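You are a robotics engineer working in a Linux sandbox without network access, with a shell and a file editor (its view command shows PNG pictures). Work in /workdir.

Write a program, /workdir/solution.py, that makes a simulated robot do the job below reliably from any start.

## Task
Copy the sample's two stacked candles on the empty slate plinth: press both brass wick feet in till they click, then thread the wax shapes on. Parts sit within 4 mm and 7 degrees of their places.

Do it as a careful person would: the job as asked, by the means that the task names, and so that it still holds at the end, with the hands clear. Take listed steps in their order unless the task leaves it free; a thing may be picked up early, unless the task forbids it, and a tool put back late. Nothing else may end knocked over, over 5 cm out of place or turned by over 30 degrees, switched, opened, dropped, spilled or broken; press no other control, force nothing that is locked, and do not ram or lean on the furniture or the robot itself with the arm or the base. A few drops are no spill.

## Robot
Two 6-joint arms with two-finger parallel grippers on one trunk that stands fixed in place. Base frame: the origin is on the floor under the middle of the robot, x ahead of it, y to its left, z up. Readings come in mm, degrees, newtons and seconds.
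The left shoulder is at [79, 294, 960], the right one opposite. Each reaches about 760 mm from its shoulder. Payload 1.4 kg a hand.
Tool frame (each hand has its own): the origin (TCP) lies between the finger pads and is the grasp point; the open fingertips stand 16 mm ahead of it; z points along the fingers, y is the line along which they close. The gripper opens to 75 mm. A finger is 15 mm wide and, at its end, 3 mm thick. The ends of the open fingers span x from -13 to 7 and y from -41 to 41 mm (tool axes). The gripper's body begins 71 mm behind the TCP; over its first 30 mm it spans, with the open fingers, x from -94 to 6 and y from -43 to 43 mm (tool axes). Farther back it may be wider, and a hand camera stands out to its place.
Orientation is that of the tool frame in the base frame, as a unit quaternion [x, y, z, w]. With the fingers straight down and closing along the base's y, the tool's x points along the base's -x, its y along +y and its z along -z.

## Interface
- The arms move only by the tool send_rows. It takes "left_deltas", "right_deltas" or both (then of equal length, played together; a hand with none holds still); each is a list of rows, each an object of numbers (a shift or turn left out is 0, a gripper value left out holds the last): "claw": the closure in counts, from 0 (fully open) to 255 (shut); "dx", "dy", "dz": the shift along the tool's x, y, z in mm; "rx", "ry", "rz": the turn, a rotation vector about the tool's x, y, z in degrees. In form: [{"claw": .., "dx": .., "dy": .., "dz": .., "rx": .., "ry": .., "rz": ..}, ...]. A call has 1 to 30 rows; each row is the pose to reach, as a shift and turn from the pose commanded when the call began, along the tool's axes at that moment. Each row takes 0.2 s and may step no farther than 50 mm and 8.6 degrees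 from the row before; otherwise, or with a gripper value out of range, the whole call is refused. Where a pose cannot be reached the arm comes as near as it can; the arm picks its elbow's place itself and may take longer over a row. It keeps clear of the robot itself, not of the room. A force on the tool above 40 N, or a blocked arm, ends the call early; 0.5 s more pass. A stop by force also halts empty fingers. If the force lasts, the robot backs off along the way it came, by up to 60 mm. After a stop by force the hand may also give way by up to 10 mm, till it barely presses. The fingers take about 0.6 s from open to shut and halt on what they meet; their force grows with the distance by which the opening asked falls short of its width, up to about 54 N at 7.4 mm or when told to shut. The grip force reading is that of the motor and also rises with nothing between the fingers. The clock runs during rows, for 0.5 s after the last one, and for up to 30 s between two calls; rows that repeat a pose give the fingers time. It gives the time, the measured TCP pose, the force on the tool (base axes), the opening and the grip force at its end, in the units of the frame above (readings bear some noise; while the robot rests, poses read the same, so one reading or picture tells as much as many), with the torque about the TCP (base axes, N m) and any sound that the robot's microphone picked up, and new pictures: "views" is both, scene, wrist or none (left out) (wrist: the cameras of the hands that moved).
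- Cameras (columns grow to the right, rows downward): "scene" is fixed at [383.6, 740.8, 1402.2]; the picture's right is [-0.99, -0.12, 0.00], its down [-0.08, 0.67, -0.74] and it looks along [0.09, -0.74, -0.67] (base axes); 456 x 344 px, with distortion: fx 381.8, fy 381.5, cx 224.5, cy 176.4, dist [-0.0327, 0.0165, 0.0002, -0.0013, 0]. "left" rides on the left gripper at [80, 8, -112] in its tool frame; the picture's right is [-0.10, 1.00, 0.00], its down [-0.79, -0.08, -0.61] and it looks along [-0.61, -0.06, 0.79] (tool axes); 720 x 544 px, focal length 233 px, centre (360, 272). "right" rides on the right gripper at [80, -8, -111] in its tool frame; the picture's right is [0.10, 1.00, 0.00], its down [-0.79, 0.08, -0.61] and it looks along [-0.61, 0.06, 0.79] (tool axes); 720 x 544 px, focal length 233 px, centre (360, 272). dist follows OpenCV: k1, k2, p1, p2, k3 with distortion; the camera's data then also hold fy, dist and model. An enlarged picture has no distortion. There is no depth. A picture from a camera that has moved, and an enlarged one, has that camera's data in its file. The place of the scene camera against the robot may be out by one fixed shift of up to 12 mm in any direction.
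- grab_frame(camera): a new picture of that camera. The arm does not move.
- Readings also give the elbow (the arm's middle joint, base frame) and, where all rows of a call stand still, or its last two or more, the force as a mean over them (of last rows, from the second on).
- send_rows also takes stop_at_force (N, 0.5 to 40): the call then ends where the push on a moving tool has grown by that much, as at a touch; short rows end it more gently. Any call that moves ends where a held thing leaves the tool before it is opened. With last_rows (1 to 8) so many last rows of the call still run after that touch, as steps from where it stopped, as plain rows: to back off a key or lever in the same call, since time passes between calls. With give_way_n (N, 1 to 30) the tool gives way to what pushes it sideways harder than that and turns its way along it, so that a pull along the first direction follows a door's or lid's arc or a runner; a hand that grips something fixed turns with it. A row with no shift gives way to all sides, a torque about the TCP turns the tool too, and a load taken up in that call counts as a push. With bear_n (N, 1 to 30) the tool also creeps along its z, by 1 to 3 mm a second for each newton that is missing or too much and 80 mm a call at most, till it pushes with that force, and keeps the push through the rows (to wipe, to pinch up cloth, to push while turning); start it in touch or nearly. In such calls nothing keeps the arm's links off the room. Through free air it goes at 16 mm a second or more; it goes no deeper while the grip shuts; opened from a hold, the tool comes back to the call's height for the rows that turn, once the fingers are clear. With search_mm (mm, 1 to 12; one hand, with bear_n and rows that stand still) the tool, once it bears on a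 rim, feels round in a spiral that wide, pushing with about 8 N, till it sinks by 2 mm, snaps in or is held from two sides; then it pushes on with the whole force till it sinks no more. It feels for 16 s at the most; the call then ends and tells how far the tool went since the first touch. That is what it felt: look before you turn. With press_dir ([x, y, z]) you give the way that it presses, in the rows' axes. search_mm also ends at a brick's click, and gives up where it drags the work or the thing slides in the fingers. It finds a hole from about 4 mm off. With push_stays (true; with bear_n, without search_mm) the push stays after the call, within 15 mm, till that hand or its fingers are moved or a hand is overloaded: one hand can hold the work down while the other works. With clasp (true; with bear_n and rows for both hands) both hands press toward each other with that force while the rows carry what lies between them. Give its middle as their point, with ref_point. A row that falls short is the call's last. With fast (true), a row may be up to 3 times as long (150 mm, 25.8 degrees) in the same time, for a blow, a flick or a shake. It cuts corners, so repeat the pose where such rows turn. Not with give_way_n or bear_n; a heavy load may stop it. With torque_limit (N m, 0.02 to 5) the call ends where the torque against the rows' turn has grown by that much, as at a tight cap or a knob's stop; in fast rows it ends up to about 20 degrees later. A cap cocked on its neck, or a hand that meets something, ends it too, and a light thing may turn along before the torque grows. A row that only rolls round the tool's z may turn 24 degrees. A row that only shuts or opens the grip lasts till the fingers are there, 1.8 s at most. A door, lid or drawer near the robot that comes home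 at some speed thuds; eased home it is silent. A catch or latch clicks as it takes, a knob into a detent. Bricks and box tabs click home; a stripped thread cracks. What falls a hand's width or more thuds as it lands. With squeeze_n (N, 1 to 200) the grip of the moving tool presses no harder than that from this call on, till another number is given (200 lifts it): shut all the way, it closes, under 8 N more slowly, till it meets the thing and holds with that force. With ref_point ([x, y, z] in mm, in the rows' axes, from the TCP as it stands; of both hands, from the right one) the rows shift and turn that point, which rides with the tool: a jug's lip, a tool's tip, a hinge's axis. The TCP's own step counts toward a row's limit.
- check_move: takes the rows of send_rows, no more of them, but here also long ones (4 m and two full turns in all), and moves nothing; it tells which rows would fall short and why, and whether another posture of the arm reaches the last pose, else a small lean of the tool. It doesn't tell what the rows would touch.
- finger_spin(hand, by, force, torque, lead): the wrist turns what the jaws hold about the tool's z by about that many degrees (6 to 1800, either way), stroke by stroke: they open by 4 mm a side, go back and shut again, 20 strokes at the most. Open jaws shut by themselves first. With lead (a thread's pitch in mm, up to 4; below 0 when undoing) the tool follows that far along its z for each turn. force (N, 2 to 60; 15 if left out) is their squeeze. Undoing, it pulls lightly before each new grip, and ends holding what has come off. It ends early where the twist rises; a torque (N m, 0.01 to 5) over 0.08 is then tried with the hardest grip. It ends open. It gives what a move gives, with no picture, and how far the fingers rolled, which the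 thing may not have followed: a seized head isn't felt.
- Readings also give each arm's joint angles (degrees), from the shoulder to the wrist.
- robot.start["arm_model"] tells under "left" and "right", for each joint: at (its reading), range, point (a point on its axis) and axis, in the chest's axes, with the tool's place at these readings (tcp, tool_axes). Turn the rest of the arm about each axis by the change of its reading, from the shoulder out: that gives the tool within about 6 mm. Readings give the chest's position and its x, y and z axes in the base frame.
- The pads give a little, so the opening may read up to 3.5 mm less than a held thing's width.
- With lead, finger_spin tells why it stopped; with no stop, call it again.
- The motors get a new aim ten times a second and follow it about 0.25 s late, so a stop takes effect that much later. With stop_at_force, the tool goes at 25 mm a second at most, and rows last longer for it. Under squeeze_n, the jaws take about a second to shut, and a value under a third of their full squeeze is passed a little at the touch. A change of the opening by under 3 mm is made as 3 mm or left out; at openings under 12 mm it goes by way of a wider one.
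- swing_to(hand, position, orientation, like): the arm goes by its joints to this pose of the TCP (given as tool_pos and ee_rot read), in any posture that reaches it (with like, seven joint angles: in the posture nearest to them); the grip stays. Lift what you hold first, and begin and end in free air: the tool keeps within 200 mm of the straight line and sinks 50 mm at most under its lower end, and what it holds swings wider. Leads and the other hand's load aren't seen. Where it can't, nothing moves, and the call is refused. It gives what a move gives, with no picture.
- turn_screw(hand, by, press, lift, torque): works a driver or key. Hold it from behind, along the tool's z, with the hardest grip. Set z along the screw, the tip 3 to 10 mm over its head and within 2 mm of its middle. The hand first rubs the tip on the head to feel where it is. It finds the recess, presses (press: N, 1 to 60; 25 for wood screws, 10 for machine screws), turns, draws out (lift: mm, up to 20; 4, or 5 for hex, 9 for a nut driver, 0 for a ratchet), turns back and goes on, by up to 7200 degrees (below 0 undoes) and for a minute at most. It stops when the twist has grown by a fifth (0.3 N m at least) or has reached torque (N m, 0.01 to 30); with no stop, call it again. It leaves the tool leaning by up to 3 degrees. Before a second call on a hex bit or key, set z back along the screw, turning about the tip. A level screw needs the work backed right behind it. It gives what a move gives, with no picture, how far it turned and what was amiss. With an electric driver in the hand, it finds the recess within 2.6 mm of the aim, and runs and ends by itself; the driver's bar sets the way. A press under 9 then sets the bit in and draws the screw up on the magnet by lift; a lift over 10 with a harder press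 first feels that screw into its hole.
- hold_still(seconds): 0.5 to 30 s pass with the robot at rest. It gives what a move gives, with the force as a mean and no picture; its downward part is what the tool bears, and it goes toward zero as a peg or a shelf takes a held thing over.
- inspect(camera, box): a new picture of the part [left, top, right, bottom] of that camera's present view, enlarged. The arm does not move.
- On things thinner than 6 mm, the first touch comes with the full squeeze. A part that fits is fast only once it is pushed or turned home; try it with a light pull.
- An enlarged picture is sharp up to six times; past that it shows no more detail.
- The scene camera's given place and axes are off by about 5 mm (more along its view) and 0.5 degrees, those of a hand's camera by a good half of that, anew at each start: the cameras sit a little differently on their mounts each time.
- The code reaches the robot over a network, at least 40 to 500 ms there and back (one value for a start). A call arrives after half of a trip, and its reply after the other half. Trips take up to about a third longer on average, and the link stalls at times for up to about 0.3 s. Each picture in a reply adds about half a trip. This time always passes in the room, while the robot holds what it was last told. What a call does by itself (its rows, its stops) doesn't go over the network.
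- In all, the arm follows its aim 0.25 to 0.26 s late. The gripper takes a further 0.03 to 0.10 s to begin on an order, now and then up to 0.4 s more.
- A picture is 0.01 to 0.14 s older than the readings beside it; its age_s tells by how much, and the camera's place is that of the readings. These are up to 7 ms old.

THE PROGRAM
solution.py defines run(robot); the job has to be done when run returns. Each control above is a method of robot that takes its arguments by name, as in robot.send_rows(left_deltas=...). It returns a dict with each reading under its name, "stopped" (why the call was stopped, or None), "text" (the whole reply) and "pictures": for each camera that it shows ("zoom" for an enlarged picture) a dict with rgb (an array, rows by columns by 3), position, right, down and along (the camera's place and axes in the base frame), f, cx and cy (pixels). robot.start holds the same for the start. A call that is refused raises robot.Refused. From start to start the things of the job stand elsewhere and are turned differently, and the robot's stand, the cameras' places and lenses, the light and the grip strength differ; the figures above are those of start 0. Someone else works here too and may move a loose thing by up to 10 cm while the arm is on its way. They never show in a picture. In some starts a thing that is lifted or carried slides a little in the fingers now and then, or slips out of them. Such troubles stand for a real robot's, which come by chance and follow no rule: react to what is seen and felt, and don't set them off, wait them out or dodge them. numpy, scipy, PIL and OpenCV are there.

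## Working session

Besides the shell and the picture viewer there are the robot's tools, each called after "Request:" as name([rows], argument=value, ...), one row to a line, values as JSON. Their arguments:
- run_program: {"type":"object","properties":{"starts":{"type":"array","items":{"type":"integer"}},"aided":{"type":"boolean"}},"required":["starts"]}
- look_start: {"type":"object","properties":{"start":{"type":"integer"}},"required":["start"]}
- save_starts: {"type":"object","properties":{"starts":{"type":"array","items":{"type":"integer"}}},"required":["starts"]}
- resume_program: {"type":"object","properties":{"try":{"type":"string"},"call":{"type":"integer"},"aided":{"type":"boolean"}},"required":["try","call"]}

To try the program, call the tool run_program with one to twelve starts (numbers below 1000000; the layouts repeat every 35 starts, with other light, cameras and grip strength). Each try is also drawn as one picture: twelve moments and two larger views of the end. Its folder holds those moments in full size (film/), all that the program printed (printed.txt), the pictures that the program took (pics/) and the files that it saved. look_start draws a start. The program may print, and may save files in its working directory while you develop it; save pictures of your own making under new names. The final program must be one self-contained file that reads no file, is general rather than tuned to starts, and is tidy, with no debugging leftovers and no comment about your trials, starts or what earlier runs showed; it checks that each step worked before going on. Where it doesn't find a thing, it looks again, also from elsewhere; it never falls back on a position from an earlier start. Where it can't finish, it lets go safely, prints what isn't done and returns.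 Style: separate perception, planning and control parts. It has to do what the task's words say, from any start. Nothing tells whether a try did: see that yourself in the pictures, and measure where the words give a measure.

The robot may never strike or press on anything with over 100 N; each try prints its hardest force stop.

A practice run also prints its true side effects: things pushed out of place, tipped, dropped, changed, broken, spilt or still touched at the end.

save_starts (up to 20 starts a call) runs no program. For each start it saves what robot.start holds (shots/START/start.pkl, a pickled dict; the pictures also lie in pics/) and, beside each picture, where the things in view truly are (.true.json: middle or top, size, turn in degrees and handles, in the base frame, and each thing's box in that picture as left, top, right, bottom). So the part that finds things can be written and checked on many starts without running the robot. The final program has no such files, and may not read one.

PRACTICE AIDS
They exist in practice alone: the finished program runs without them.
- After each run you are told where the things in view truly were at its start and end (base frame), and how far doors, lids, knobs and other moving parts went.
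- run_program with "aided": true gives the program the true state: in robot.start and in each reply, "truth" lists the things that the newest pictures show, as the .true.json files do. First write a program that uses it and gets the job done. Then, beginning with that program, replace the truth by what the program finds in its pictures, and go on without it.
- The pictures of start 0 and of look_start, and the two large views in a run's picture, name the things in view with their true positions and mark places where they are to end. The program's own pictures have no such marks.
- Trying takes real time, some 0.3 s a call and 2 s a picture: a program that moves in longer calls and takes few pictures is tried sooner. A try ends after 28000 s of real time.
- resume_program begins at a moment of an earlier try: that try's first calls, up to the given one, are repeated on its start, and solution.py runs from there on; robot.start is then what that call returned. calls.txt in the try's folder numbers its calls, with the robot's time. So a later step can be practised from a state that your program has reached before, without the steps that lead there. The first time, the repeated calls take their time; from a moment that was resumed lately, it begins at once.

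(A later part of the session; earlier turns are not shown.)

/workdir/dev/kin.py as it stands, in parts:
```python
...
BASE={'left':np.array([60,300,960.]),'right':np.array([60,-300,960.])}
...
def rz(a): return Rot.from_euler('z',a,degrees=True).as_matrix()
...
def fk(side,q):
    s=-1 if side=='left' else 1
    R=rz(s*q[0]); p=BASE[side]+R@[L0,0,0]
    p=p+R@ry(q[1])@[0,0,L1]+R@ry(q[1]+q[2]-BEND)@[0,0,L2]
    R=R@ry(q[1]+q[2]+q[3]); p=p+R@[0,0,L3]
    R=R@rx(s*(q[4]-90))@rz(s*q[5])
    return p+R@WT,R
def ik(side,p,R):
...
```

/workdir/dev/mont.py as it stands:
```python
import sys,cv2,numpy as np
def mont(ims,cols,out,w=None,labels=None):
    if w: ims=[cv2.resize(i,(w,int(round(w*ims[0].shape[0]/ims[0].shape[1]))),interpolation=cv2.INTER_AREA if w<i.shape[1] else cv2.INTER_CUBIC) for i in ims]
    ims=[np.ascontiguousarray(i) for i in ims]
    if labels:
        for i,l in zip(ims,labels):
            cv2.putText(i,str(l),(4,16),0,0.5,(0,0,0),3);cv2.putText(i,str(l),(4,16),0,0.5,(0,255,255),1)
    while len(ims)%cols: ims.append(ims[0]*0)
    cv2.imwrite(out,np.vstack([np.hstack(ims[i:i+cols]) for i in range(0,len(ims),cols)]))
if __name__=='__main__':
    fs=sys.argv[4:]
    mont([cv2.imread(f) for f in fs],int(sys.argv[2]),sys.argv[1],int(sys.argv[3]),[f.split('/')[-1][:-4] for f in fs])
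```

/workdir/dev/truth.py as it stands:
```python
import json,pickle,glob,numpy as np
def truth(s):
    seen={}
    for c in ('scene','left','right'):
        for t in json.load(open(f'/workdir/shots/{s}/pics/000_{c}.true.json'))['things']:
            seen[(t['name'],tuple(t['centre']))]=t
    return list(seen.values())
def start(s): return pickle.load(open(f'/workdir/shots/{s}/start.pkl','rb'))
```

```bash
cd /workdir/dev && cat > trk.py <<'E'
import pickle,sys
from kin import *
np.set_printoptions(precision=2,suppress=True,linewidth=200)
log=pickle.load(open(sys.argv[1]+'/log.pkl','rb'))
qp=None
for e in log:
    if e.get('side')!='left' or not(e['tag'].startswith('fine') or 'pic' in e): continue
    k=e['side'];r=e['r'];p=np.array(r[k+'_tool_pos']);R=Rot.from_quat(r[k+'_ee_rot']).as_matrix()
    qc=ik(k,e['p'],e['R']);qm=ik(k,p,R)
    print(e['tag'],e['p'].round(0),p-e['p'],qm-qc,''.join('+' if x>0 else '-' for x in (qc-qp)) if qp is not None else '',np.array(r[k+'_ft_force']))
    qp=qc
E
python3 trk.py ../runs/005_start32; python3 mont.py a.png 4 450 $(ls ../runs/005_start32/pics/*zoom.png | head -16)
```

```text
pose [526. 158. 973.] [-0.33  1.    1.  ] [-0.03 -0.44  0.47 -0.31  0.26  0.1 ]  [-0.9 -0.3 -0.7]
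pose [498. 336. 994.] [ 1.65 -1.9  -1.54] [ 0.22  0.7  -0.71  0.38 -0.16 -0.03] --+-++ [0.7 0.6 0. ]
pose [ 453.  141. 1004.] [ 0.37 -0.01  0.35] [ 0.05 -0.17  0.17 -0.31  0.18  0.28] ++-+-- [-0.9 -0.3 -0.8]
pose [376. -27. 997.] [-0.34  0.13  0.04] [-0.07 -0.09  0.04  0.01 -0.31 -0.18] +-+-++ [-0.4 -0.1  0.7]
pose [ 331.  125. 1013.] [ 0.32 -0.26 -0.66] [ 0.21  0.01  0.15 -0.23  0.43  0.16] --++-- [-0.5 -0.1 -0.3]
pose [396. 160. 968.] [-0.51 -0.19  1.24] [ 0.1  -0.1  -0.17  0.21  0.11 -0.22] -+-+-+ [-0.7  0.5  0.9]
pose [324.  64. 982.] [-0.85  0.64 -1.46] [-0.1  -0.    0.36 -0.05 -0.14  0.37] +---+- [ 0.1 -0.4  0. ]
pose [ 386.  179. 1018.] [-1.24 -1.52  0.54] [ 0.25  0.01 -0.19  0.3  -0.16 -0.08] --+-++ [0.6 0.1 0. ]
pose [306. 128. 969.] [ 0.49  0.08 -0.73] [ 0.12 -0.02  0.2  -0.31  0.35  0.18] ++++-- [ 0.6 -0.1 -0.2]
pose [ 385.   75. 1016.] [-0.65  0.03 -0.06] [ 0.17 -0.01 -0.11  0.3   0.3  -0.32] -+---+ [ 0.1 -0.3  0.8]
pose [ 471.   71. 1006.] [-0.2   0.57  1.04] [-0.12 -0.07 -0.16  0.23 -0.29 -0.32] ++--++ [ 0.  -0.2  0.5]
pose [370.  14. 961.] [-0.08 -0.35  2.75] [-0.04 -0.25 -0.23  0.16 -0.23 -0.17] ++++++ [ 0.  -0.1 -0.2]
pose [325.  70. 977.] [ 0.66 -0.54 -1.75] [ 0.08  0.3  -0.02 -0.19  0.13 -0.15] --++-+ [ 0.3 -0.6 -0.3]
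pose [374. 164. 991.] [-0.73 -0.98  0.57] [ 0.27 -0.1   0.01  0.04  0.2   0.22] -+-+-- [-0.9  0.6  0.6]
pose [340. 207. 968.] [-0.66  0.24 -0.99] [ 0.1   0.01  0.23 -0.11  0.23  0.28] --+--- [ 0.6  0.5 -0.2]
pose [458. 123. 990.] [-2.15  0.15  0.53] [ 0.11 -0.7   0.92 -0.43  0.13  0.22] -+---- [-0.7  0.6 -0.6]
pose [410. 235. 968.] [ 1.01 -0.84 -0.75] [ 0.07  0.34 -0.27  0.03 -0.13 -0.22] --+-++ [ 1.2 -0.1 -0.5]
pose [374.  90. 986.] [-0.    0.87  0.57] [-0.13 -0.15  0.07  0.   -0.07 -0.19] ++-+++ [-0.2  0.1 -0.2]
pose [327. 167. 992.] [-1.04 -0.31 -1.39] [ 0.32 -0.02  0.29 -0.17  0.36  0.37] --++-- [ 0.  -0.1  0.4]
pose [ 406.   36. 1002.] [-0.95  0.51 -0.31] [ 0.1  -0.63  1.05 -0.71  0.21  0.01] ++--++ [-1.4  0.7 -0.3]
pose [428. 191. 987.] [ 0.38 -1.28 -1.12] [ 0.09  0.28 -0.11 -0.03 -0.21 -0.09] --+-++ [0.1 0.2 0.3]
pose [359. 264. 986.] [ 0.35 -1.24 -0.75] [ 0.16  0.11  0.06 -0.19 -0.19 -0.31] --++++ [ 0.7 -0.4  0.1]
fine0 [470.  80. 990.] [-0.5  0.1  1.4] [-0.   -0.18 -0.06  0.19  0.07  0.48] +-+-+- [-0.5 -0.6  1.3]
fine [471.  80. 990.] [-1.2  0.5  1.4] [-0.   -0.36  0.15  0.15  0.07  0.47] -+-+-- [ 0.6 -0.8  0.3]
fine [472.  80. 990.] [-1.7  0.1  0.2] [ 0.14 -0.36  0.41 -0.08  0.27  0.53] -+-+-- [-0.8  0.2 -0.4]
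fine [473.  80. 990.] [-2.2  0.4  0.3] [ 0.13 -0.49  0.55 -0.09  0.27  0.53] -+-+-- [0.3 0.7 0. ]
fine [474.  80. 990.] [-1.5 -0.1  0.3] [ 0.15 -0.31  0.34 -0.06  0.32  0.65] -+-+-- [ 0.1 -0.9  0.6]
fine [475.  80. 990.] [-1.6  0.3  0.4] [ 0.11 -0.37  0.39 -0.05  0.29  0.61] -+-+-- [-1.5  0.1  0.4]
fine [474.  80. 990.] [-0.3 -0.6  0.5] [ 0.13 -0.03 -0.05  0.05  0.31  0.63] +-+-++ [-0.1  0.  -0.4]
fine [473.  80. 990.] [ 0.7 -0.6  0.4] [ 0.06  0.16 -0.26  0.07  0.26  0.58] +-+-++ [ 0.  -0.4  0.7]
fine [472.  80. 990.] [ 0.9  0.  -1.3] [-0.05  0.25 -0.05 -0.13  0.11  0.41] +-+-++ [-0.2 -0.8 -0.3]
fine [471.  80. 990.] [ 0.5 -0.9 -2.2] [ 0.14  0.32  0.05 -0.26  0.3   0.4 ] +-+-++ [1.5 0.  1.6]
fine [470.  80. 990.] [ 1.1 -0.7 -1.2] [ 0.02  0.37 -0.22 -0.07  0.11  0.36] +-+-++ [ 1.1 -0.8  0.6]
fine [467.  80. 990.] [ 1.2 -0.6 -1.5] [-0.01  0.38 -0.16 -0.14  0.1   0.34] +-+-++ [ 1.5 -0.2  0.4]
fine [470.  80. 990.] [-1.   0.6 -2.3] [-0.   -0.14  0.66 -0.43  0.1   0.35] -+-+-- [-0.7 -0.2 -1.3]
fine [470.  81. 990.] [-0.6  0.2 -1.9] [ 0.02 -0.03  0.43 -0.32  0.12  0.36] --+--- [ 0.8 -0.8  0. ]
fine [470.  82. 990.] [-0.4 -0.4 -1.9] [ 0.09  0.07  0.31 -0.29  0.16  0.41] --+--- [0.1 0.2 0. ]
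fine [470.  83. 990.] [ 0.3 -0.1 -2. ] [-0.    0.17  0.21 -0.3   0.1   0.34] --+--- [-0.7  0.1 -0.1]
fine [470.  84. 990.] [-0.1 -0.6 -1.5] [ 0.15  0.15  0.11 -0.15  0.35  0.51] --+--- [ 0.4 -0.3  0.8]
fine [470.  85. 990.] [ 0.2 -1.2 -1.4] [ 0.21  0.27 -0.06 -0.1   0.39  0.55] --+--- [ 0.4 -0.2  0.1]
fine [470.  84. 990.] [ 0.5  0.4 -1.8] [-0.11  0.23  0.03 -0.07 -0.04  0.18] ++-+++ [-1.4 -0.4 -0.1]
fine [470.  83. 990.] [-0.1  0.7 -1.7] [-0.12  0.09  0.16 -0.05 -0.14 -0.03] ++-+++ [ 0.  -0.2 -1. ]
fine [470.  82. 990.] [-0.2  0.4 -0.3] [-0.07  0.04 -0.07  0.19 -0.11 -0.02] ++-+++ [ 1.2 -0.9  0.5]
fine [470.  81. 990.] [ 0.1  1.5 -0.3] [-0.24 -0.02  0.    0.17 -0.23 -0.14] ++-+++ [-2.   0.6 -0.3]
fine [470.  80. 990.] [-0.2  1.5  0.2] [-0.26 -0.18  0.15  0.06 -0.36 -0.23] ++-+++ [-0.1  0.2 -0.6]
fine [470.  77. 990.] [0.6 1.2 1. ] [-0.31 -0.14  0.01 -0.02 -0.48 -0.27] ++-+++ [ 0.3 -0.7  1. ]
fine [470.  80. 990.] [1.4 0.1 1.3] [-0.22  0.15 -0.43  0.17 -0.37 -0.07] --+--- [ 0.6 -0.6  1.2]
fine [470.  80. 991.] [ 1.  -0.5  0.1] [-0.07  0.26 -0.36  0.13 -0.19  0.  ] ---+-- [-0.4 -0.1 -0.4]
fine [470.  80. 992.] [ 0.8 -0.1 -0.5] [-0.11  0.19 -0.14 -0.03 -0.22 -0.03] ---+-- [-0.2  0.3  0. ]
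fine [470.  80. 993.] [ 0.4 -0.5 -1.2] [-0.05  0.28 -0.17  0.08 -0.24 -0.05] ---+-- [-0.1  0.2  0.5]
fine [470.  80. 994.] [ 0.3 -0.2 -2.3] [-0.08  0.25  0.11 -0.18 -0.26 -0.07] ---+-- [ 0.2  1.  -0.3]
fine [470.  80. 995.] [-0.5  0.  -3. ] [-0.08  0.24  0.18 -0.03 -0.31 -0.04] ---+-- [ 0.2  0.  -0.4]
fine [470.  80. 994.] [-0.2  0.2 -2.2] [-0.11  0.19  0.11 -0.02 -0.31 -0.08] -++--- [-0.4 -0.1  0.1]
fine [470.  80. 993.] [-0.2  0.1 -1.4] [-0.1   0.18 -0.06  0.16 -0.3  -0.07] -++--- [-0.1 -0.5  0.6]
fine [470.  80. 992.] [-0.2  0.2 -0.4] [-0.11  0.15 -0.25  0.38 -0.31 -0.08] -++--- [0.7 0.2 0.8]
fine [470.  80. 991.] [-0.2  0.  -0.5] [-0.09  0.17 -0.26  0.37 -0.29 -0.06] -++--- [ 0.8  0.5 -0.1]
fine [470.  80. 990.] [-0.4  0.1 -0.6] [-0.09  0.13 -0.18  0.33 -0.29 -0.06] -++--- [ 0.7 -0.6  1.2]
fine [470.  80. 987.] [0.  0.7 0.4] [-0.14  0.13 -0.42  0.59 -0.18 -0.03] -++--- [ 0.2 -1.4  0.4]
fine [470.  80. 990.] [-0.3  0.2 -2.3] [-0.05  0.19  0.12 -0.01 -0.12  0.03] ---+-- [-0.6 -0.5  0.2]
fine [470.  80. 990.] [-0.3  0.1 -2.2] [-0.04  0.2   0.09  0.02 -0.11  0.04] ------ [-0.3  0.4  0.3]
fine [470.  80. 990.] [-0.2  0.1 -2.2] [-0.08  0.12  0.25 -0.2  -0.21  0.04] ------ [-0.1  0.4  0.9]
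fine [470.  80. 990.] [-0.3  0.  -2.1] [-0.07  0.12  0.23 -0.17 -0.25 -0.06] ------ [ 0.9 -0.3  0.1]
```

View /workdir/dev/a.png

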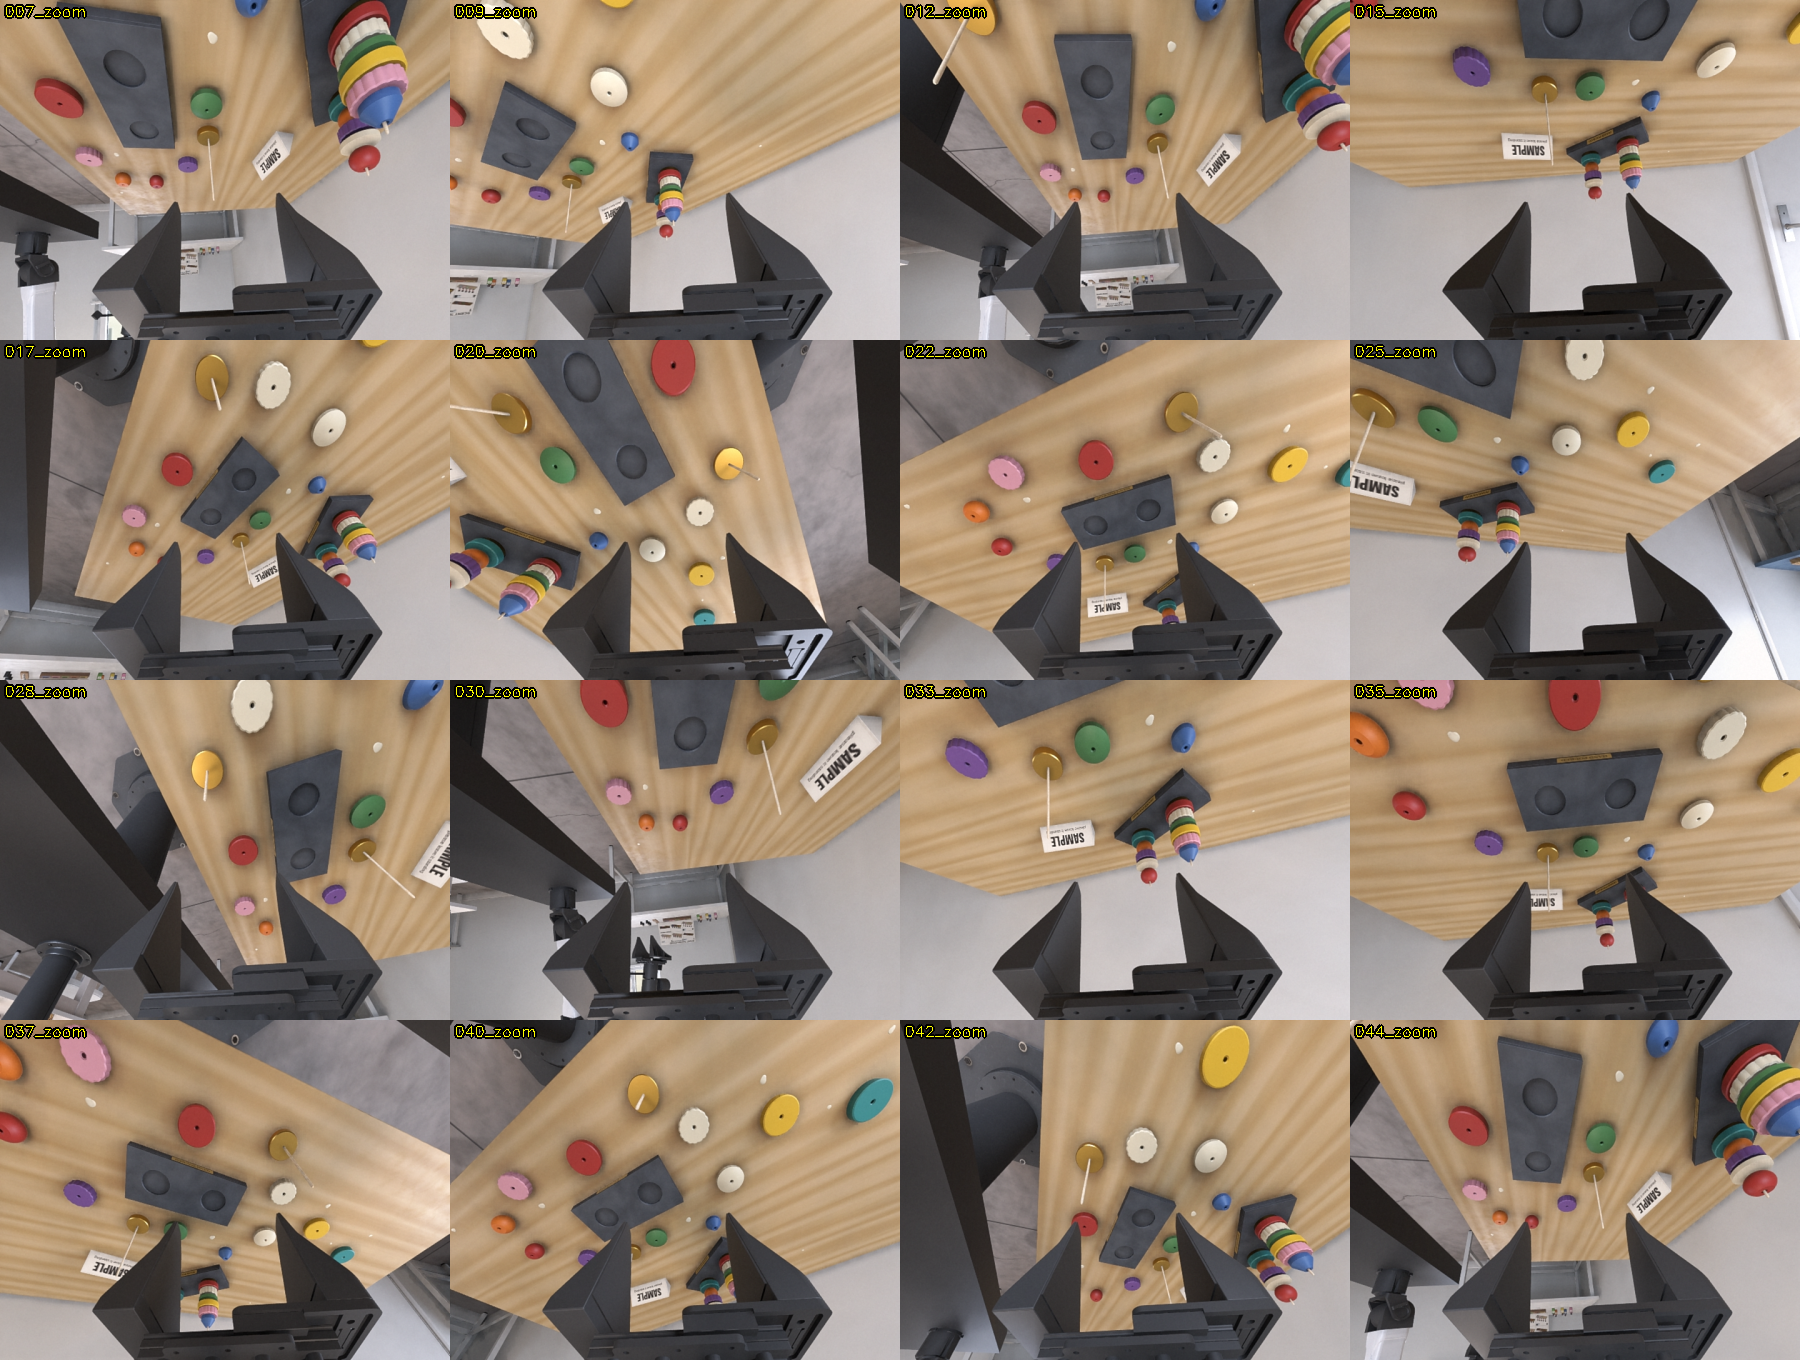

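```bash
cd /workdir/dev && cat > vis0.py <<'E'
import numpy as np,cv2
from scipy.spatial.transform import Rotation as Rot
from scipy.ndimage import gaussian_filter1d
PROF={'disc':[(25.8,0),(27,1.2),(27,14.8),(25.8,16)],
'rosette':[(22,0),(23.1,1.2),(23.1,16.8),(22,18)],
'saucer':[(10,0),(25,7),(25,15),(10,22)],
'ball':[(np.sqrt(361-(z-15)**2),z) for z in 15+19*np.sin(np.linspace(-1,1,11)*np.arcsin(15/19))],
'cone':[(16,0),(17,1),(17,9),(6,26)],
'wick':[(21,0),(22,1),(22,13),(21,14)]}
class Cam:
    def __init__(s,p):
        s.p=np.array(p['position'],float);R=np.c_[p['right'],p['down'],p['along']];u,_,v=np.linalg.svd(R);s.R=u@v
        s.f=p['f'];s.c=np.array([p['cx'],p['cy']])-0.5;s.rgb=p['rgb'];s.im=s.rgb.astype(np.float32)
    def loc(s,X): return (X-s.p)@s.R
    def pr(s,X):
        L=s.loc(X);return L[...,:2]/np.maximum(L[...,2:],1e-3)*s.f+s.c
    def ray(s,uv):
        uv=np.asarray(uv,float);d=np.concatenate([(uv-s.c)/s.f,np.ones(uv.shape[:-1]+(1,))],-1)@s.R.T
        return d/np.linalg.norm(d,axis=-1,keepdims=True)
    def onz(s,uv,z):
        d=s.ray(uv);return s.p+d*((z-s.p[2])/d[...,2])[...,None]
    def move(s,d): s.p=s.p+d[:3];s.R=Rot.from_rotvec(d[3:]).as_matrix()@s.R
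    def samp(s,uv): return cv2.remap(s.im,uv[...,0].astype(np.float32),uv[...,1].astype(np.float32),cv2.INTER_LINEAR,borderMode=cv2.BORDER_REPLICATE)
    def inside(s,uv,m=3): return (uv[...,0]>m)&(uv[...,1]>m)&(uv[...,0]<s.rgb.shape[1]-1-m)&(uv[...,1]<s.rgb.shape[0]-1-m)
A=np.linspace(0,2*np.pi,72,endpoint=False)
def cloud(prof): return np.concatenate([np.c_[r*np.cos(A),r*np.sin(A),A*0+z] for r,z in prof])
def box(l,w,h): return np.array([[x*l/2,y*w/2,z] for x in(-1,1) for y in(-1,1) for z in(0,h)],float)
def outline(cam,X,n):
    z=cam.loc(X)[:,2]
    if z.min()<15: return None
    uv=cam.pr(X);h=cv2.convexHull(uv.astype(np.float32),returnPoints=False)[:,0];h2=np.roll(h,-1)
    e=uv[h2]-uv[h];L=np.linalg.norm(e,axis=1)+1e-9;cum=np.r_[0,np.cumsum(L)]
    t=(np.arange(n)+.5)/n*cum[-1];i=np.searchsorted(cum,t)-1;fr=((t-cum[i])/L[i])[:,None]
    P=X[h[i]]*(1-fr)+X[h2[i]]*fr;N=np.c_[e[i,1],-e[i,0]]/L[i,None]
    return P,N,(h[i],h2[i],fr)
def edges(cam,uv,N,reach):
    t=np.arange(-np.ceil(reach)-2,np.ceil(reach)+2.01,.5);T=np.c_[-N[:,1],N[:,0]]
    pr=sum(cam.samp(uv[:,None]+N[:,None]*t[None,:,None]+T[:,None]*k) for k in(-1,0,1))/3
    g=np.linalg.norm(gaussian_filter1d(pr,1.4,axis=1,order=1),axis=2)*2
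    pk=np.zeros_like(g,bool);pk[:,1:-1]=(g[:,1:-1]>=g[:,:-2])&(g[:,1:-1]>g[:,2:])
    sc=np.minimum(g,25)*pk*np.exp(-.5*(t/reach)**2*2)*(abs(t)<=reach+.5)
    i=np.clip(sc.argmax(1),1,len(t)-2);k=np.arange(len(i));a,b,c=g[k,i-1],g[k,i],g[k,i+1]
    return t[i]+.25*(a-c)/np.minimum(a-2*b+c,-1e-6),(sc[k,i]>0)&(b>4)
def dpix(cam,P,N):
    L=cam.loc(P);g=np.c_[N,-(N*L[:,:2]).sum(1)/L[:,2]]*(cam.f/L[:,2])[:,None]
    return g@cam.R.T
E
cat > calib.py <<'E'
import pickle,sys,copy
from vis0 import *
from kin import *
from truth import truth
from scipy.optimize import least_squares
from mont import mont
HUE={'teal':(170,198),'purple':(255,295),'blue':(205,232),'green':(95,150)}
def objs(s):
    O=[]
    for t in truth(s):
        k=t['name'].split()[-1];c=np.r_[t['centre'][:2],740]
        if k in PROF: O.append((t['name'],cloud(PROF[k])+c,np.array(t['centre'])))
        if k=='plinth': O.append((t['name'],box(200,96,20)@rz(t['yaw']).T+c,np.array(t['centre'])))
    return O
def blobs(cam):
    h=cv2.cvtColor(cv2.GaussianBlur(cam.im,(0,0),1)/255,cv2.COLOR_RGB2HSV);B=[]
    for k,m in [(k,(h[...,0]>a)&(h[...,0]<b)&(h[...,1]>.36)&(h[...,2]>.2)) for k,(a,b) in HUE.items()]+[('red',((h[...,0]>345)|(h[...,0]<8))&(h[...,1]>.5)),('pink',(h[...,0]>315)&(h[...,0]<355)&(h[...,1]>.2)&(h[...,1]<.48)&(h[...,2]>.4)),('orange',(h[...,0]>12)&(h[...,0]<28)&(h[...,1]>.66)&(h[...,2]>.4))]:
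        n,l,st,ce=cv2.connectedComponentsWithStats(cv2.morphologyEx(m.astype(np.uint8),cv2.MORPH_OPEN,np.ones((5,5))))
        B+=[(k,ce[i]) for i in range(1,n) if st[i,4]>60]
    return B
def fit(cam,O,mask):
    B=blobs(cam);best=(-1,None)
    pairs=[(o[2],b[1]) for o in O for b in B if o[0].startswith(b[0])]
    X=np.array([p[0] for p in pairs]);U=np.array([p[1] for p in pairs]);D=X-cam.p;D/=np.linalg.norm(D,axis=1)[:,None];Ry=cam.ray(U)
    for d,r in zip(D,Ry):
        w=np.cross(r,d)
        if np.linalg.norm(w)>.16: continue
        e=np.linalg.norm(Rot.from_rotvec(w).apply(Ry)-D,axis=1);sc=np.exp(-(e/.05)**2).sum()
        if sc>best[0]: best=(sc,e<.07)
    if best[1] is None: return None
    i=best[1]
    def f(d):
        c=copy.copy(cam);c.move(d);return np.r_[(c.pr(X[i])-U[i]).ravel()/2,d[:3]/6,d[3:]/.06]
    cam.move(least_squares(f,np.zeros(6),loss='soft_l1',x_scale=[1,1,1,.004,.004,.004]).x)
    for reach in (10,8,6,4,3,2,2,1.5):
        J=[];r=[];obs=[]
        for j,o in enumerate(O):
            ol=outline(cam,o[1],120 if 'plinth' in o[0] else 40)
            if ol is None: continue
            P,N,ix=ol;uv=cam.pr(P);k=cam.inside(uv,reach+2)
            if k.sum()<8: continue
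            t,good=edges(cam,uv,N,reach);k&=good;k[k]&=~mask[uv[k,1].astype(int),uv[k,0].astype(int)]
            g=dpix(cam,P,N);J.append(np.c_[-g,np.cross(g,P-cam.p)][k]);r.append(t[k]);obs.append((j,[a[k] for a in ix],(uv+N*t[:,None])[k],N[k]))
        J=np.concatenate(J);r=np.concatenate(r);d=np.zeros(6)
        for it in range(5):
            w=1/(1+((r-J@d)/(reach/3))**2);H=J.T@(J*w[:,None])+np.diag([.01]*3+[100]*3);d=np.linalg.solve(H,J.T@(w*r))
        cam.move(d)
    return obs,np.median(abs(r-J@d)),len(r)
def fingers(pics):
    m=np.percentile([p['rgb'].max(2) for p in pics],70,axis=0)<105
    return cv2.dilate(m.astype(np.uint8),np.ones((9,9)))>0
if __name__=='__main__':
  np.set_printoptions(precision=2,suppress=True,linewidth=200)
  for run in sys.argv[1:]:
    s=int(run.split('start')[-1]);log=pickle.load(open(run+'/log.pkl','rb'));O=objs(s%35);out=[];ims=[]
    for side in BASE:
        E=[e for e in log if e.get('side')==side and 'pic' in e];mask=fingers([e['pic'] for e in E])
        for e in E:
            cam=Cam(e['pic']);p0,R0=cam.p,cam.R
            try: res=fit(cam,O,mask)
            except Exception as x: res=None
            if res is None: continue
            Rt=Rot.from_quat(e['r'][side+'_ee_rot']).as_matrix()
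            if s==32 and side=='left': print(side,cam.p-p0,Rt.T@Rot.from_matrix(cam.R@R0.T).as_rotvec(degrees=True),round(res[1],2),res[2])
            im=cam.rgb[...,::-1].copy()
            for o in res[0]:
                for u in o[2]: cv2.circle(im,tuple(np.round(u).astype(int)),1,(0,255,0),-1)
            ims.append(im);i=[id(x) for x in log].index(id(e))
            prev=[x for x in log[:i] if x.get('side')==side and not np.allclose(x['p'],e['p'])][-1]
            q=ik(side,np.array(e['r'][side+'_tool_pos']),Rt)
            out.append(dict(side=side,q=q,dq=q-ik(side,prev['p'],prev['R']),p0=p0,R0=R0,cam=cam,obs=res[0],med=res[1],n=res[2]));del cam.im
    pickle.dump(out,open(f'cal{s}.pkl','wb'));mont(ims[:6],3,'a.png',600)
    print(s,len(out),np.round([o['med'] for o in out],2))
E
time python3 calib.py ../runs/005_start{0,8,32}
```

```text
0 44 [0.27 0.29 0.19 0.26 0.25 0.24 0.27 0.29 0.19 0.24 0.22 0.3  0.32 0.25 0.3  0.2  0.3  0.33 0.22 0.23 0.29 0.31 0.26 0.29 0.19 0.22 0.22 0.24 0.32 0.27 0.19 0.22 0.21 0.16 0.2  0.21 0.26 0.16 0.17
 0.23 0.25 0.2  0.18 0.24]
8 44 [0.23 0.25 0.19 0.24 0.2  0.23 0.21 0.15 0.27 0.19 0.23 0.22 0.24 0.28 0.22 0.23 0.29 0.23 0.24 0.21 0.25 0.32 0.3  0.24 0.23 0.27 0.29 0.34 0.31 0.31 0.24 0.22 0.26 0.25 0.22 0.27 0.29 0.25 0.28
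 0.29 0.29 0.25 0.27 0.14]
left [-1.92 -0.83  5.9 ] [-1.11  2.93  1.44] 0.3 403
left [-0.06 -4.78  5.32] [-1.6   2.14  1.67] 0.28 415
left [-0.46 -2.22  8.06] [-1.05  3.23  1.55] 0.3 428
left [ 1.04 -3.35 -0.46] [-1.68 -2.61  2.03] 0.24 266
left [-0.56 -5.35  5.22] [-3.21  0.84  2.01] 0.29 516
left [-0.44 -2.61 -3.57] [-0.78 -3.17  1.92] 0.31 419
left [ 0.14 -4.47 -0.87] [-3.15 -1.75  1.63] 0.31 547
left [ 0.39 -3.94  1.23] [-1.64 -2.5   1.92] 0.31 294
left [ 0.72 -5.15  8.88] [-1.49  3.16  1.71] 0.28 439
left [-1.83 -3.1   7.4 ] [-1.35  3.29  1.76] 0.2 289
left [ 1.36 -4.53  3.65] [-2.76 -0.35  1.77] 0.33 188
left [ 0.03 -3.96 -0.9 ] [-2.48 -2.27  1.82] 0.33 489
left [-1.73 -3.55 -4.12] [-1.58 -3.39  1.86] 0.31 548
left [ 0.78 -6.85  3.91] [-3.42 -0.05  1.86] 0.33 578
left [ 0.17 -5.77  7.57] [-2.53  2.18  1.84] 0.31 488
left [-1.19 -4.22  6.5 ] [-1.64  2.68  1.83] 0.26 417
left [ 0.91 -6.2   6.8 ] [-2.75  1.37  1.92] 0.35 527
left [-0.86 -2.95 -1.39] [-1.79 -2.86  1.77] 0.34 476
left [ 0.99 -3.62  8.42] [-0.87  3.26  1.92] 0.3 498
left [-1.57 -5.06  6.79] [-2.8   2.19  1.72] 0.25 360
left [-0.31 -5.09  5.47] [-2.77  0.9   1.93] 0.34 487
left [ 1.56 -3.31 -0.38] [-2.24 -2.27  1.86] 0.34 346
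32 44 [0.3  0.28 0.3  0.24 0.29 0.31 0.31 0.31 0.28 0.2  0.33 0.33 0.31 0.33 0.31 0.26 0.35 0.34 0.3  0.25 0.34 0.34 0.34 0.3  0.33 0.31 0.33 0.33 0.33 0.34 0.29 0.29 0.31 0.3  0.3  0.29 0.31 0.32 0.31
 0.31 0.37 0.27 0.28 0.28]
real	0m14.095s
user	0m14.087s
sys	0m0.637s
```

View /workdir/dev/a.png

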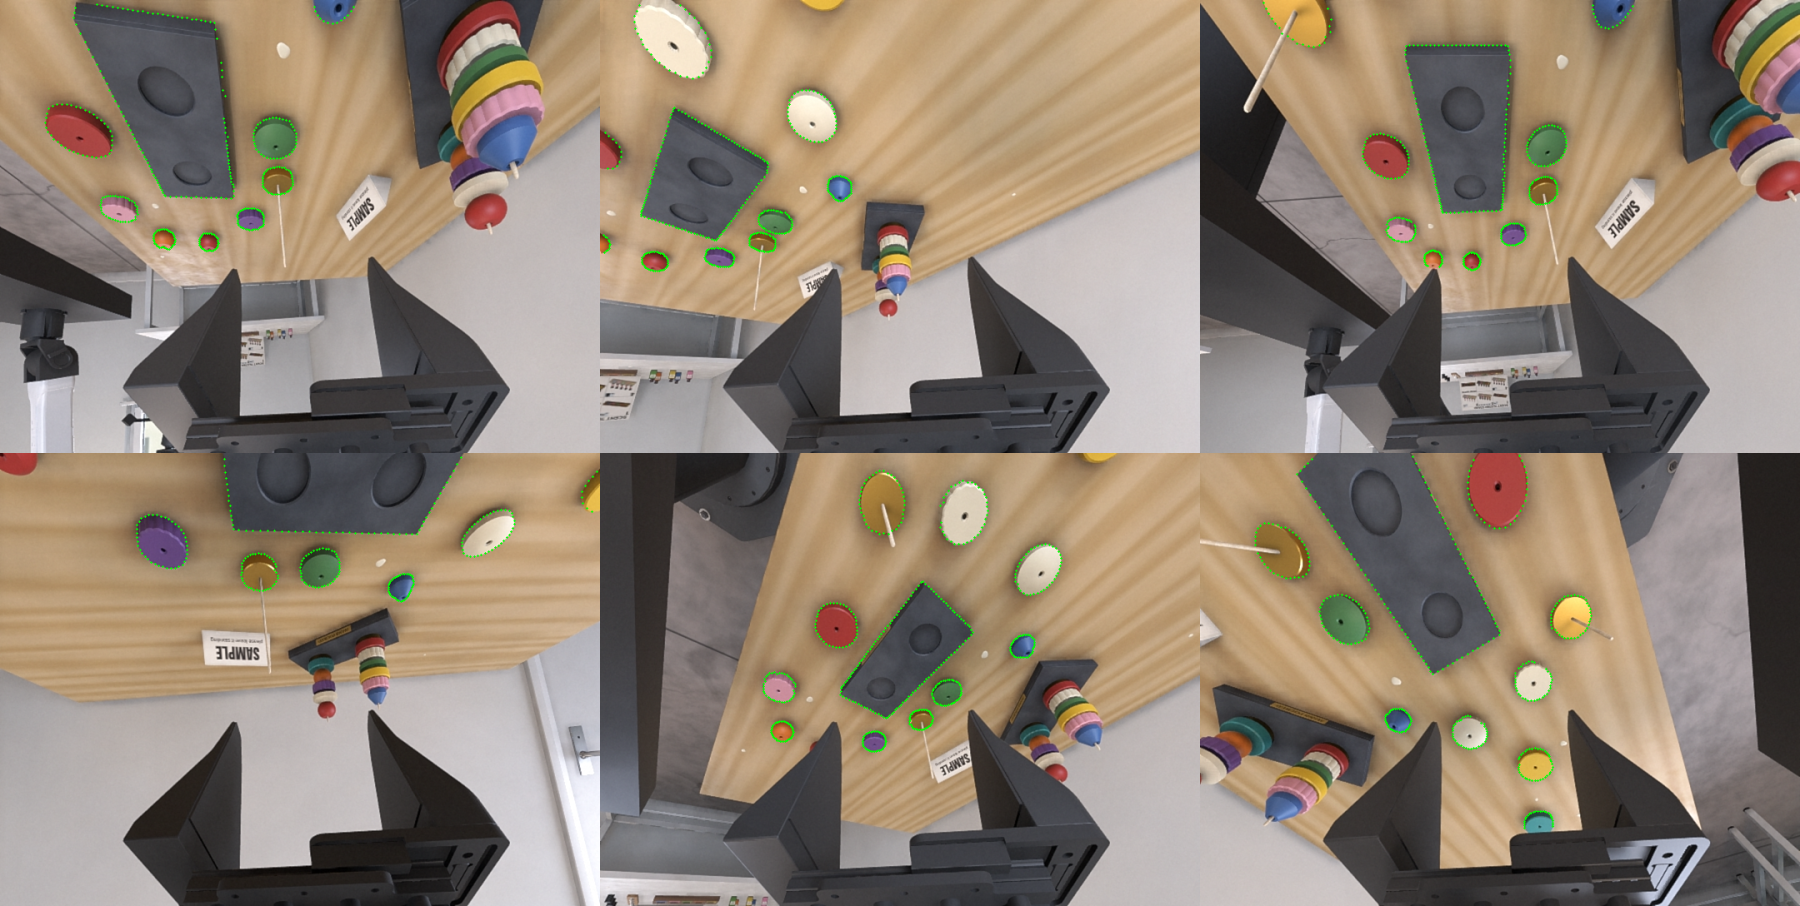

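```bash
cd /workdir/dev && cat > errm.py <<'E'
import pickle
from vis0 import *
from kin import *
np.set_printoptions(precision=2,suppress=True,linewidth=200)
def jac(side,q,pc):
    p,R=fk(side,q);loc=R.T@(pc-p);J=[]
    for i in range(6):
        d=np.eye(6)[i]*1e-3;p2,R2=fk(side,q+d);J.append(np.r_[p2+R2@loc-pc,Rot.from_matrix(R2@R.T).as_rotvec(degrees=True)]/1e-3)
    return np.array(J).T,R
for s in (0,8,32):
  D=pickle.load(open(f'cal{s}.pkl','rb'))
  for side in BASE:
    E=[d for d in D if d['side']==side];A=[];y=[]
    for d in E:
        J,R=jac(side,d['q'],d['p0']);M=np.zeros((6,6));M[:3,:3]=R;M[3:,3:]=R
        A.append(np.c_[J,M]);y.append(np.r_[d['cam'].p-d['p0'],Rot.from_matrix(d['cam'].R@d['R0'].T).as_rotvec(degrees=True)])
    A=np.array(A);y=np.array(y);w=np.array([1,1,1,4,4,4.])
    x=np.linalg.lstsq(np.r_[(A*w[:,None]).reshape(-1,12),np.diag([.1]*9+[2]*3)],np.r_[(y*w).ravel(),np.zeros(12)],rcond=None)[0]
    r=y-A@x;print(s,side,x,'rms',r.std(0))
    if s==32:
        for d,a,rr in zip(E,A,r): print('   ',d['q'].round(0),''.join('+' if x>0 else '-' for x in d['dq']),np.linalg.solve(a[:,:6],rr),rr)
E
python3 errm.py
```

```text
0 left [ 0.78 -1.3   2.5  -2.91  0.69 -0.23 -1.28 -1.34  0.44  0.09 -0.06  0.07] rms [0.96 1.64 1.44 0.25 0.13 0.12]
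0 right [-0.31  0.85 -1.55  1.82 -0.71 -4.11 -2.2  -2.58  4.67  0.09 -0.14 -0.05] rms [1.36 1.83 1.15 0.2  0.21 0.11]
8 left [ 0.12 -0.3   0.79 -0.89 -0.19 -2.07  3.29  1.37  2.07 -0.07 -0.08  0.04] rms [0.58 0.91 0.96 0.26 0.17 0.12]
8 right [-1.67  1.52 -2.75  4.11 -1.95  1.56  0.33 -5.27 12.82 -0.15  0.33  0.1 ] rms [1.91 3.59 1.89 0.4  0.25 0.11]
32 left [ 1.24  0.31 -0.73  0.44  3.35 -0.67 -1.64 -3.4  -1.4  -0.23  0.05  0.01] rms [1.02 1.21 0.85 0.23 0.2  0.14]
    [  8.  37.  61.  64.  50. -64.] ++---- [-0.38 -0.37  0.63 -0.33 -0.12 -0.1 ] [-0.75  2.89 -0.22 -0.11 -0.11  0.27]
    [-10.  23.  77.  57.  65. -43.] --+-++ [-0.06 -0.2   0.48 -0.17 -0.45 -0.05] [-0.82 -0.4  -1.28 -0.4   0.02 -0.17]
    [ 15.  27.  67.  74.  60. -66.] ++-+-- [-0.15  0.15 -0.32  0.15  0.13  0.06] [ 0.53  1.14  0.61  0.11 -0.03  0.23]
    [ 55.  26.  73.  59. 127.  56.] +-+-++ [-0.19  0.49 -0.41  0.29  0.06 -0.33] [ 1.65  0.7  -1.36  0.56  0.2  -0.03]
    [ 33.   6.  90.  68.  87. -13.] --++-- [ 0.26  0.05 -0.02 -0.06  0.14  0.12] [-0.3  -1.15 -0.12  0.07 -0.08 -0.11]
    [12. 22. 82. 77. 82. 79.] -+-+-+ [-0.16 -0.25  0.04 -0.05 -0.11 -0.13] [-0.25  1.03  1.44 -0.17 -0.25  0.03]
    [40. 21. 78. 75. 93. 28.] +---+- [-0.06 -0.1   0.24 -0.32  0.19  0.21] [ 0.3  -0.15 -0.94  0.01 -0.25  0.29]
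    [ 27.   6.  91.  65. 115.  52.] --+-++ [ 0.41 -0.04 -0.15  0.37  0.04  0.27] [-1.75 -1.63  0.91 -0.01  0.08 -0.16]
    [ 37.   6. 100.  69.  81. -63.] ++++-- [-0.01  0.47 -0.35 -0.06  0.09  0.17] [ 1.28 -0.97 -0.58  0.11  0.02  0.18]
    [ 24.  11.  89.  58.  51. -57.] -+---+ [ 0.44 -0.08 -0.01 -0.14  0.61  0.27] [-0.63 -1.54  0.96  0.42 -0.25 -0.02]
    [ 32.  23.  75.  49. 102.  18.] ++--++ [-0.38  0.7  -1.16  0.98 -0.35 -0.27] [ 2.17  1.55  1.13  0.18  0.57 -0.04]
    [ 44.  26.  75.  63. 104.  43.] ++++++ [-0.08  0.01  0.07  0.01  0.18 -0.03] [ 0.45  0.62 -0.47  0.2  -0.06  0.1 ]
    [36. 20. 81. 77. 94. 63.] --++-+ [ 0.29 -0.41  0.56 -0.45  0.38  0.33] [-1.61 -0.64 -0.97  0.1  -0.48  0.05]
    [24. 21. 76. 78. 90.  0.] -+-+-- [ 0.23  0.12 -0.35  0.11 -0.04  0.3 ] [-0.08 -1.84  0.58 -0.11 -0.08  0.06]
    [ 21.   6. 101.  67.  84. -43.] --+--- [ 0.28 -0.13  0.23 -0.32 -0.04  0.37] [-0.82 -1.51 -0.7  -0.14 -0.14  0.08]
    [ 19.  26.  71.  65.  66. -52.] -+---- [ 0.   -0.03  0.22 -0.21 -0.03 -0.06] [ 0.14 -0.05 -0.78 -0.02 -0.04 -0.06]
    [ 11.  16.  88.  64.  84. -26.] --+-++ [ 0.17 -0.09 -0.06  0.08 -0.22  0.15] [-0.4  -1.24  0.46 -0.25 -0.   -0.07]
    [ 36.  18.  81.  69. 106.  54.] ++-+++ [ 0.14 -0.48  0.62 -0.23  0.2   0.19] [-1.73  0.35 -0.27  0.04 -0.21  0.07]
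    [ 21.   1. 101.  70.  67. -70.] --++-- [ 0.31  0.19 -0.06 -0.26  0.1   0.22] [ 0.71 -1.77 -0.48  0.05 -0.07 -0.1 ]
    [ 35.  26.  67.  66.  77. -32.] ++--++ [-0.01  0.44 -0.63  0.37  0.39  0.04] [ 1.04 -0.14  0.42  0.39 -0.05  0.18]
    [ 16.  13.  88.  56.  83. -15.] --+-++ [ 0.05 -0.17  0.15  0.01 -0.2  -0.06] [-0.69 -0.14  0.15 -0.16  0.03 -0.18]
    [ 1. 13. 89. 78. 90. 45.] --++++ [ 0.14 -0.22 -0.07  0.07 -0.29  0.2 ] [-0.46 -1.16  1.56 -0.29 -0.21  0.07]
32 right [-0.77 -0.56  0.72 -0.89 -1.39  1.63  0.52  1.69 -2.71  0.06  0.05 -0.04] rms [1.93 1.91 2.75 0.36 0.43 0.2 ]
    [ 7. 22. 81. 76. 91. 24.] ++-+++ [-0.17 -0.77  1.14 -0.84  0.19 -0.01] [-1.91 -1.2  -1.37 -0.14 -0.5  -0.16]
    [ 45.  31.  69.  79.  90. -24.] ++-+-- [ 0.33 -0.07  0.73 -0.65  0.43  0.47] [-1.76  1.38 -2.28 -0.31 -0.29 -0.15]
    [ 48.  16.  91.  41.  78. -19.] +-+--+ [ 0.46  0.25 -0.02  0.17  0.61  0.28] [-2.05  1.34 -0.83 -0.59  0.02 -0.09]
    [21.  5. 97. 63. 93. 10.] --++++ [ 0.19 -0.52  0.42 -0.21  0.13  0.01] [-1.67 -0.    0.13 -0.01 -0.33  0.15]
    [ 7. 20. 85. 75. 90.  3.] -+-+-- [-0.08 -0.3   0.41 -0.42  0.05 -0.21] [-0.5  -0.92 -0.68 -0.02 -0.31  0.13]
    [17.  9. 96. 39. 99. 12.] +-+-++ [ 0.05  0.7  -2.04  2.08  0.08  0.18] [ 0.91  0.85  5.71 -0.16  0.69 -0.15]
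    [10. 11. 85. 60. 99. 19.] -+-+++ [-0.85 -1.93  3.95 -3.4  -1.37 -1.1 ] [-3.21 -5.49 -7.87  1.03 -1.03  0.69]
    [ 37.   4. 104.  54.  88.  -7.] +-+--- [ 0.25 -0.32  0.5  -0.29  0.42  0.21] [-1.6   0.01 -0.68 -0.2  -0.29 -0.09]
    [-13.  29.  73.  73.  48. -84.] -+-+-- [ 0.15  0.33 -0.53  0.57 -0.01 -0.23] [0.9  0.88 0.12 0.04 0.21 0.32]
    [ -7. -13. 118.  64.  73. -56.] +-+-++ [-0.53 -0.2  -0.27  0.37 -0.2  -0.51] [-0.59 -1.86  1.53  0.07 -0.26 -0.01]
    [ 41.   3.  97.  76.  81. -67.] ++-++- [ 0.66  0.09 -0.12  0.03  0.51  0.78] [-1.91  2.12  1.04 -0.42 -0.2  -0.14]
    [ 12.   0.  99.  80. 101.  86.] --++++ [-1.25  1.84 -2.83  1.83 -0.7  -1.17] [ 6.71 -3.74  5.92  0.46  1.18 -0.1 ]
    [  3. -13. 117.  62.  98.  30.] --+--- [-0.71 -0.54 -0.04  0.1  -0.4  -0.83] [-1.25 -2.94  1.72  0.21 -0.35  0.19]
    [-36.  -8. 109.  66.  52. -69.] -+-+-- [-1.01  0.82 -1.13  1.3  -0.71 -1.18] [-0.46 -3.93  1.15  0.53 -0.08  0.06]
    [ 36.   7.  87.  71.  85. -17.] ++-+++ [ 0.29 -0.28  0.54 -0.41  0.34  0.31] [-1.47  0.72 -0.97 -0.14 -0.24 -0.1 ]
    [-22.  23.  85.  60.  49. -72.] -+---- [-0.04  0.44 -0.65  0.69 -0.32 -0.32] [ 1.03 -0.16 -0.23  0.34  0.15  0.27]
    [ 11.  25.  74.  72.  84. -37.] ++-+++ [-0.06 -0.25  0.41 -0.35  0.04  0.05] [-0.59 -0.38 -0.43  0.   -0.18 -0.11]
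    [ 24.   4.  94.  67.  82. -27.] +-+--+ [ 0.22 -0.39  0.43 -0.25  0.33  0.23] [-1.58  0.29  0.03 -0.17 -0.27 -0.09]
    [ 26.  -3. 106.  52. 101.  23.] +-+-++ [-0.03 -0.42  0.15  0.08  0.01 -0.08] [-1.16 -0.85  0.95  0.04 -0.18  0.04]
    [ 38.  17.  83.  77.  67. -85.] ++-+-- [ 0.57 -0.03  0.2  -0.2   0.64  0.71] [-2.03  1.5   0.27 -0.64 -0.18 -0.12]
    [ 11.  -2.  99.  69.  83. -24.] --+-++ [ 0.04 -0.41  0.19 -0.11 -0.02 -0.12] [-0.91 -0.25  0.44  0.05 -0.33  0.15]
    [39. 38. 52. 53. 94.  5.] ++--++ [-0.06  0.26  0.58 -0.44 -0.28 -0.01] [ 0.55  0.24 -4.18 -0.08  0.44  0.12]
```

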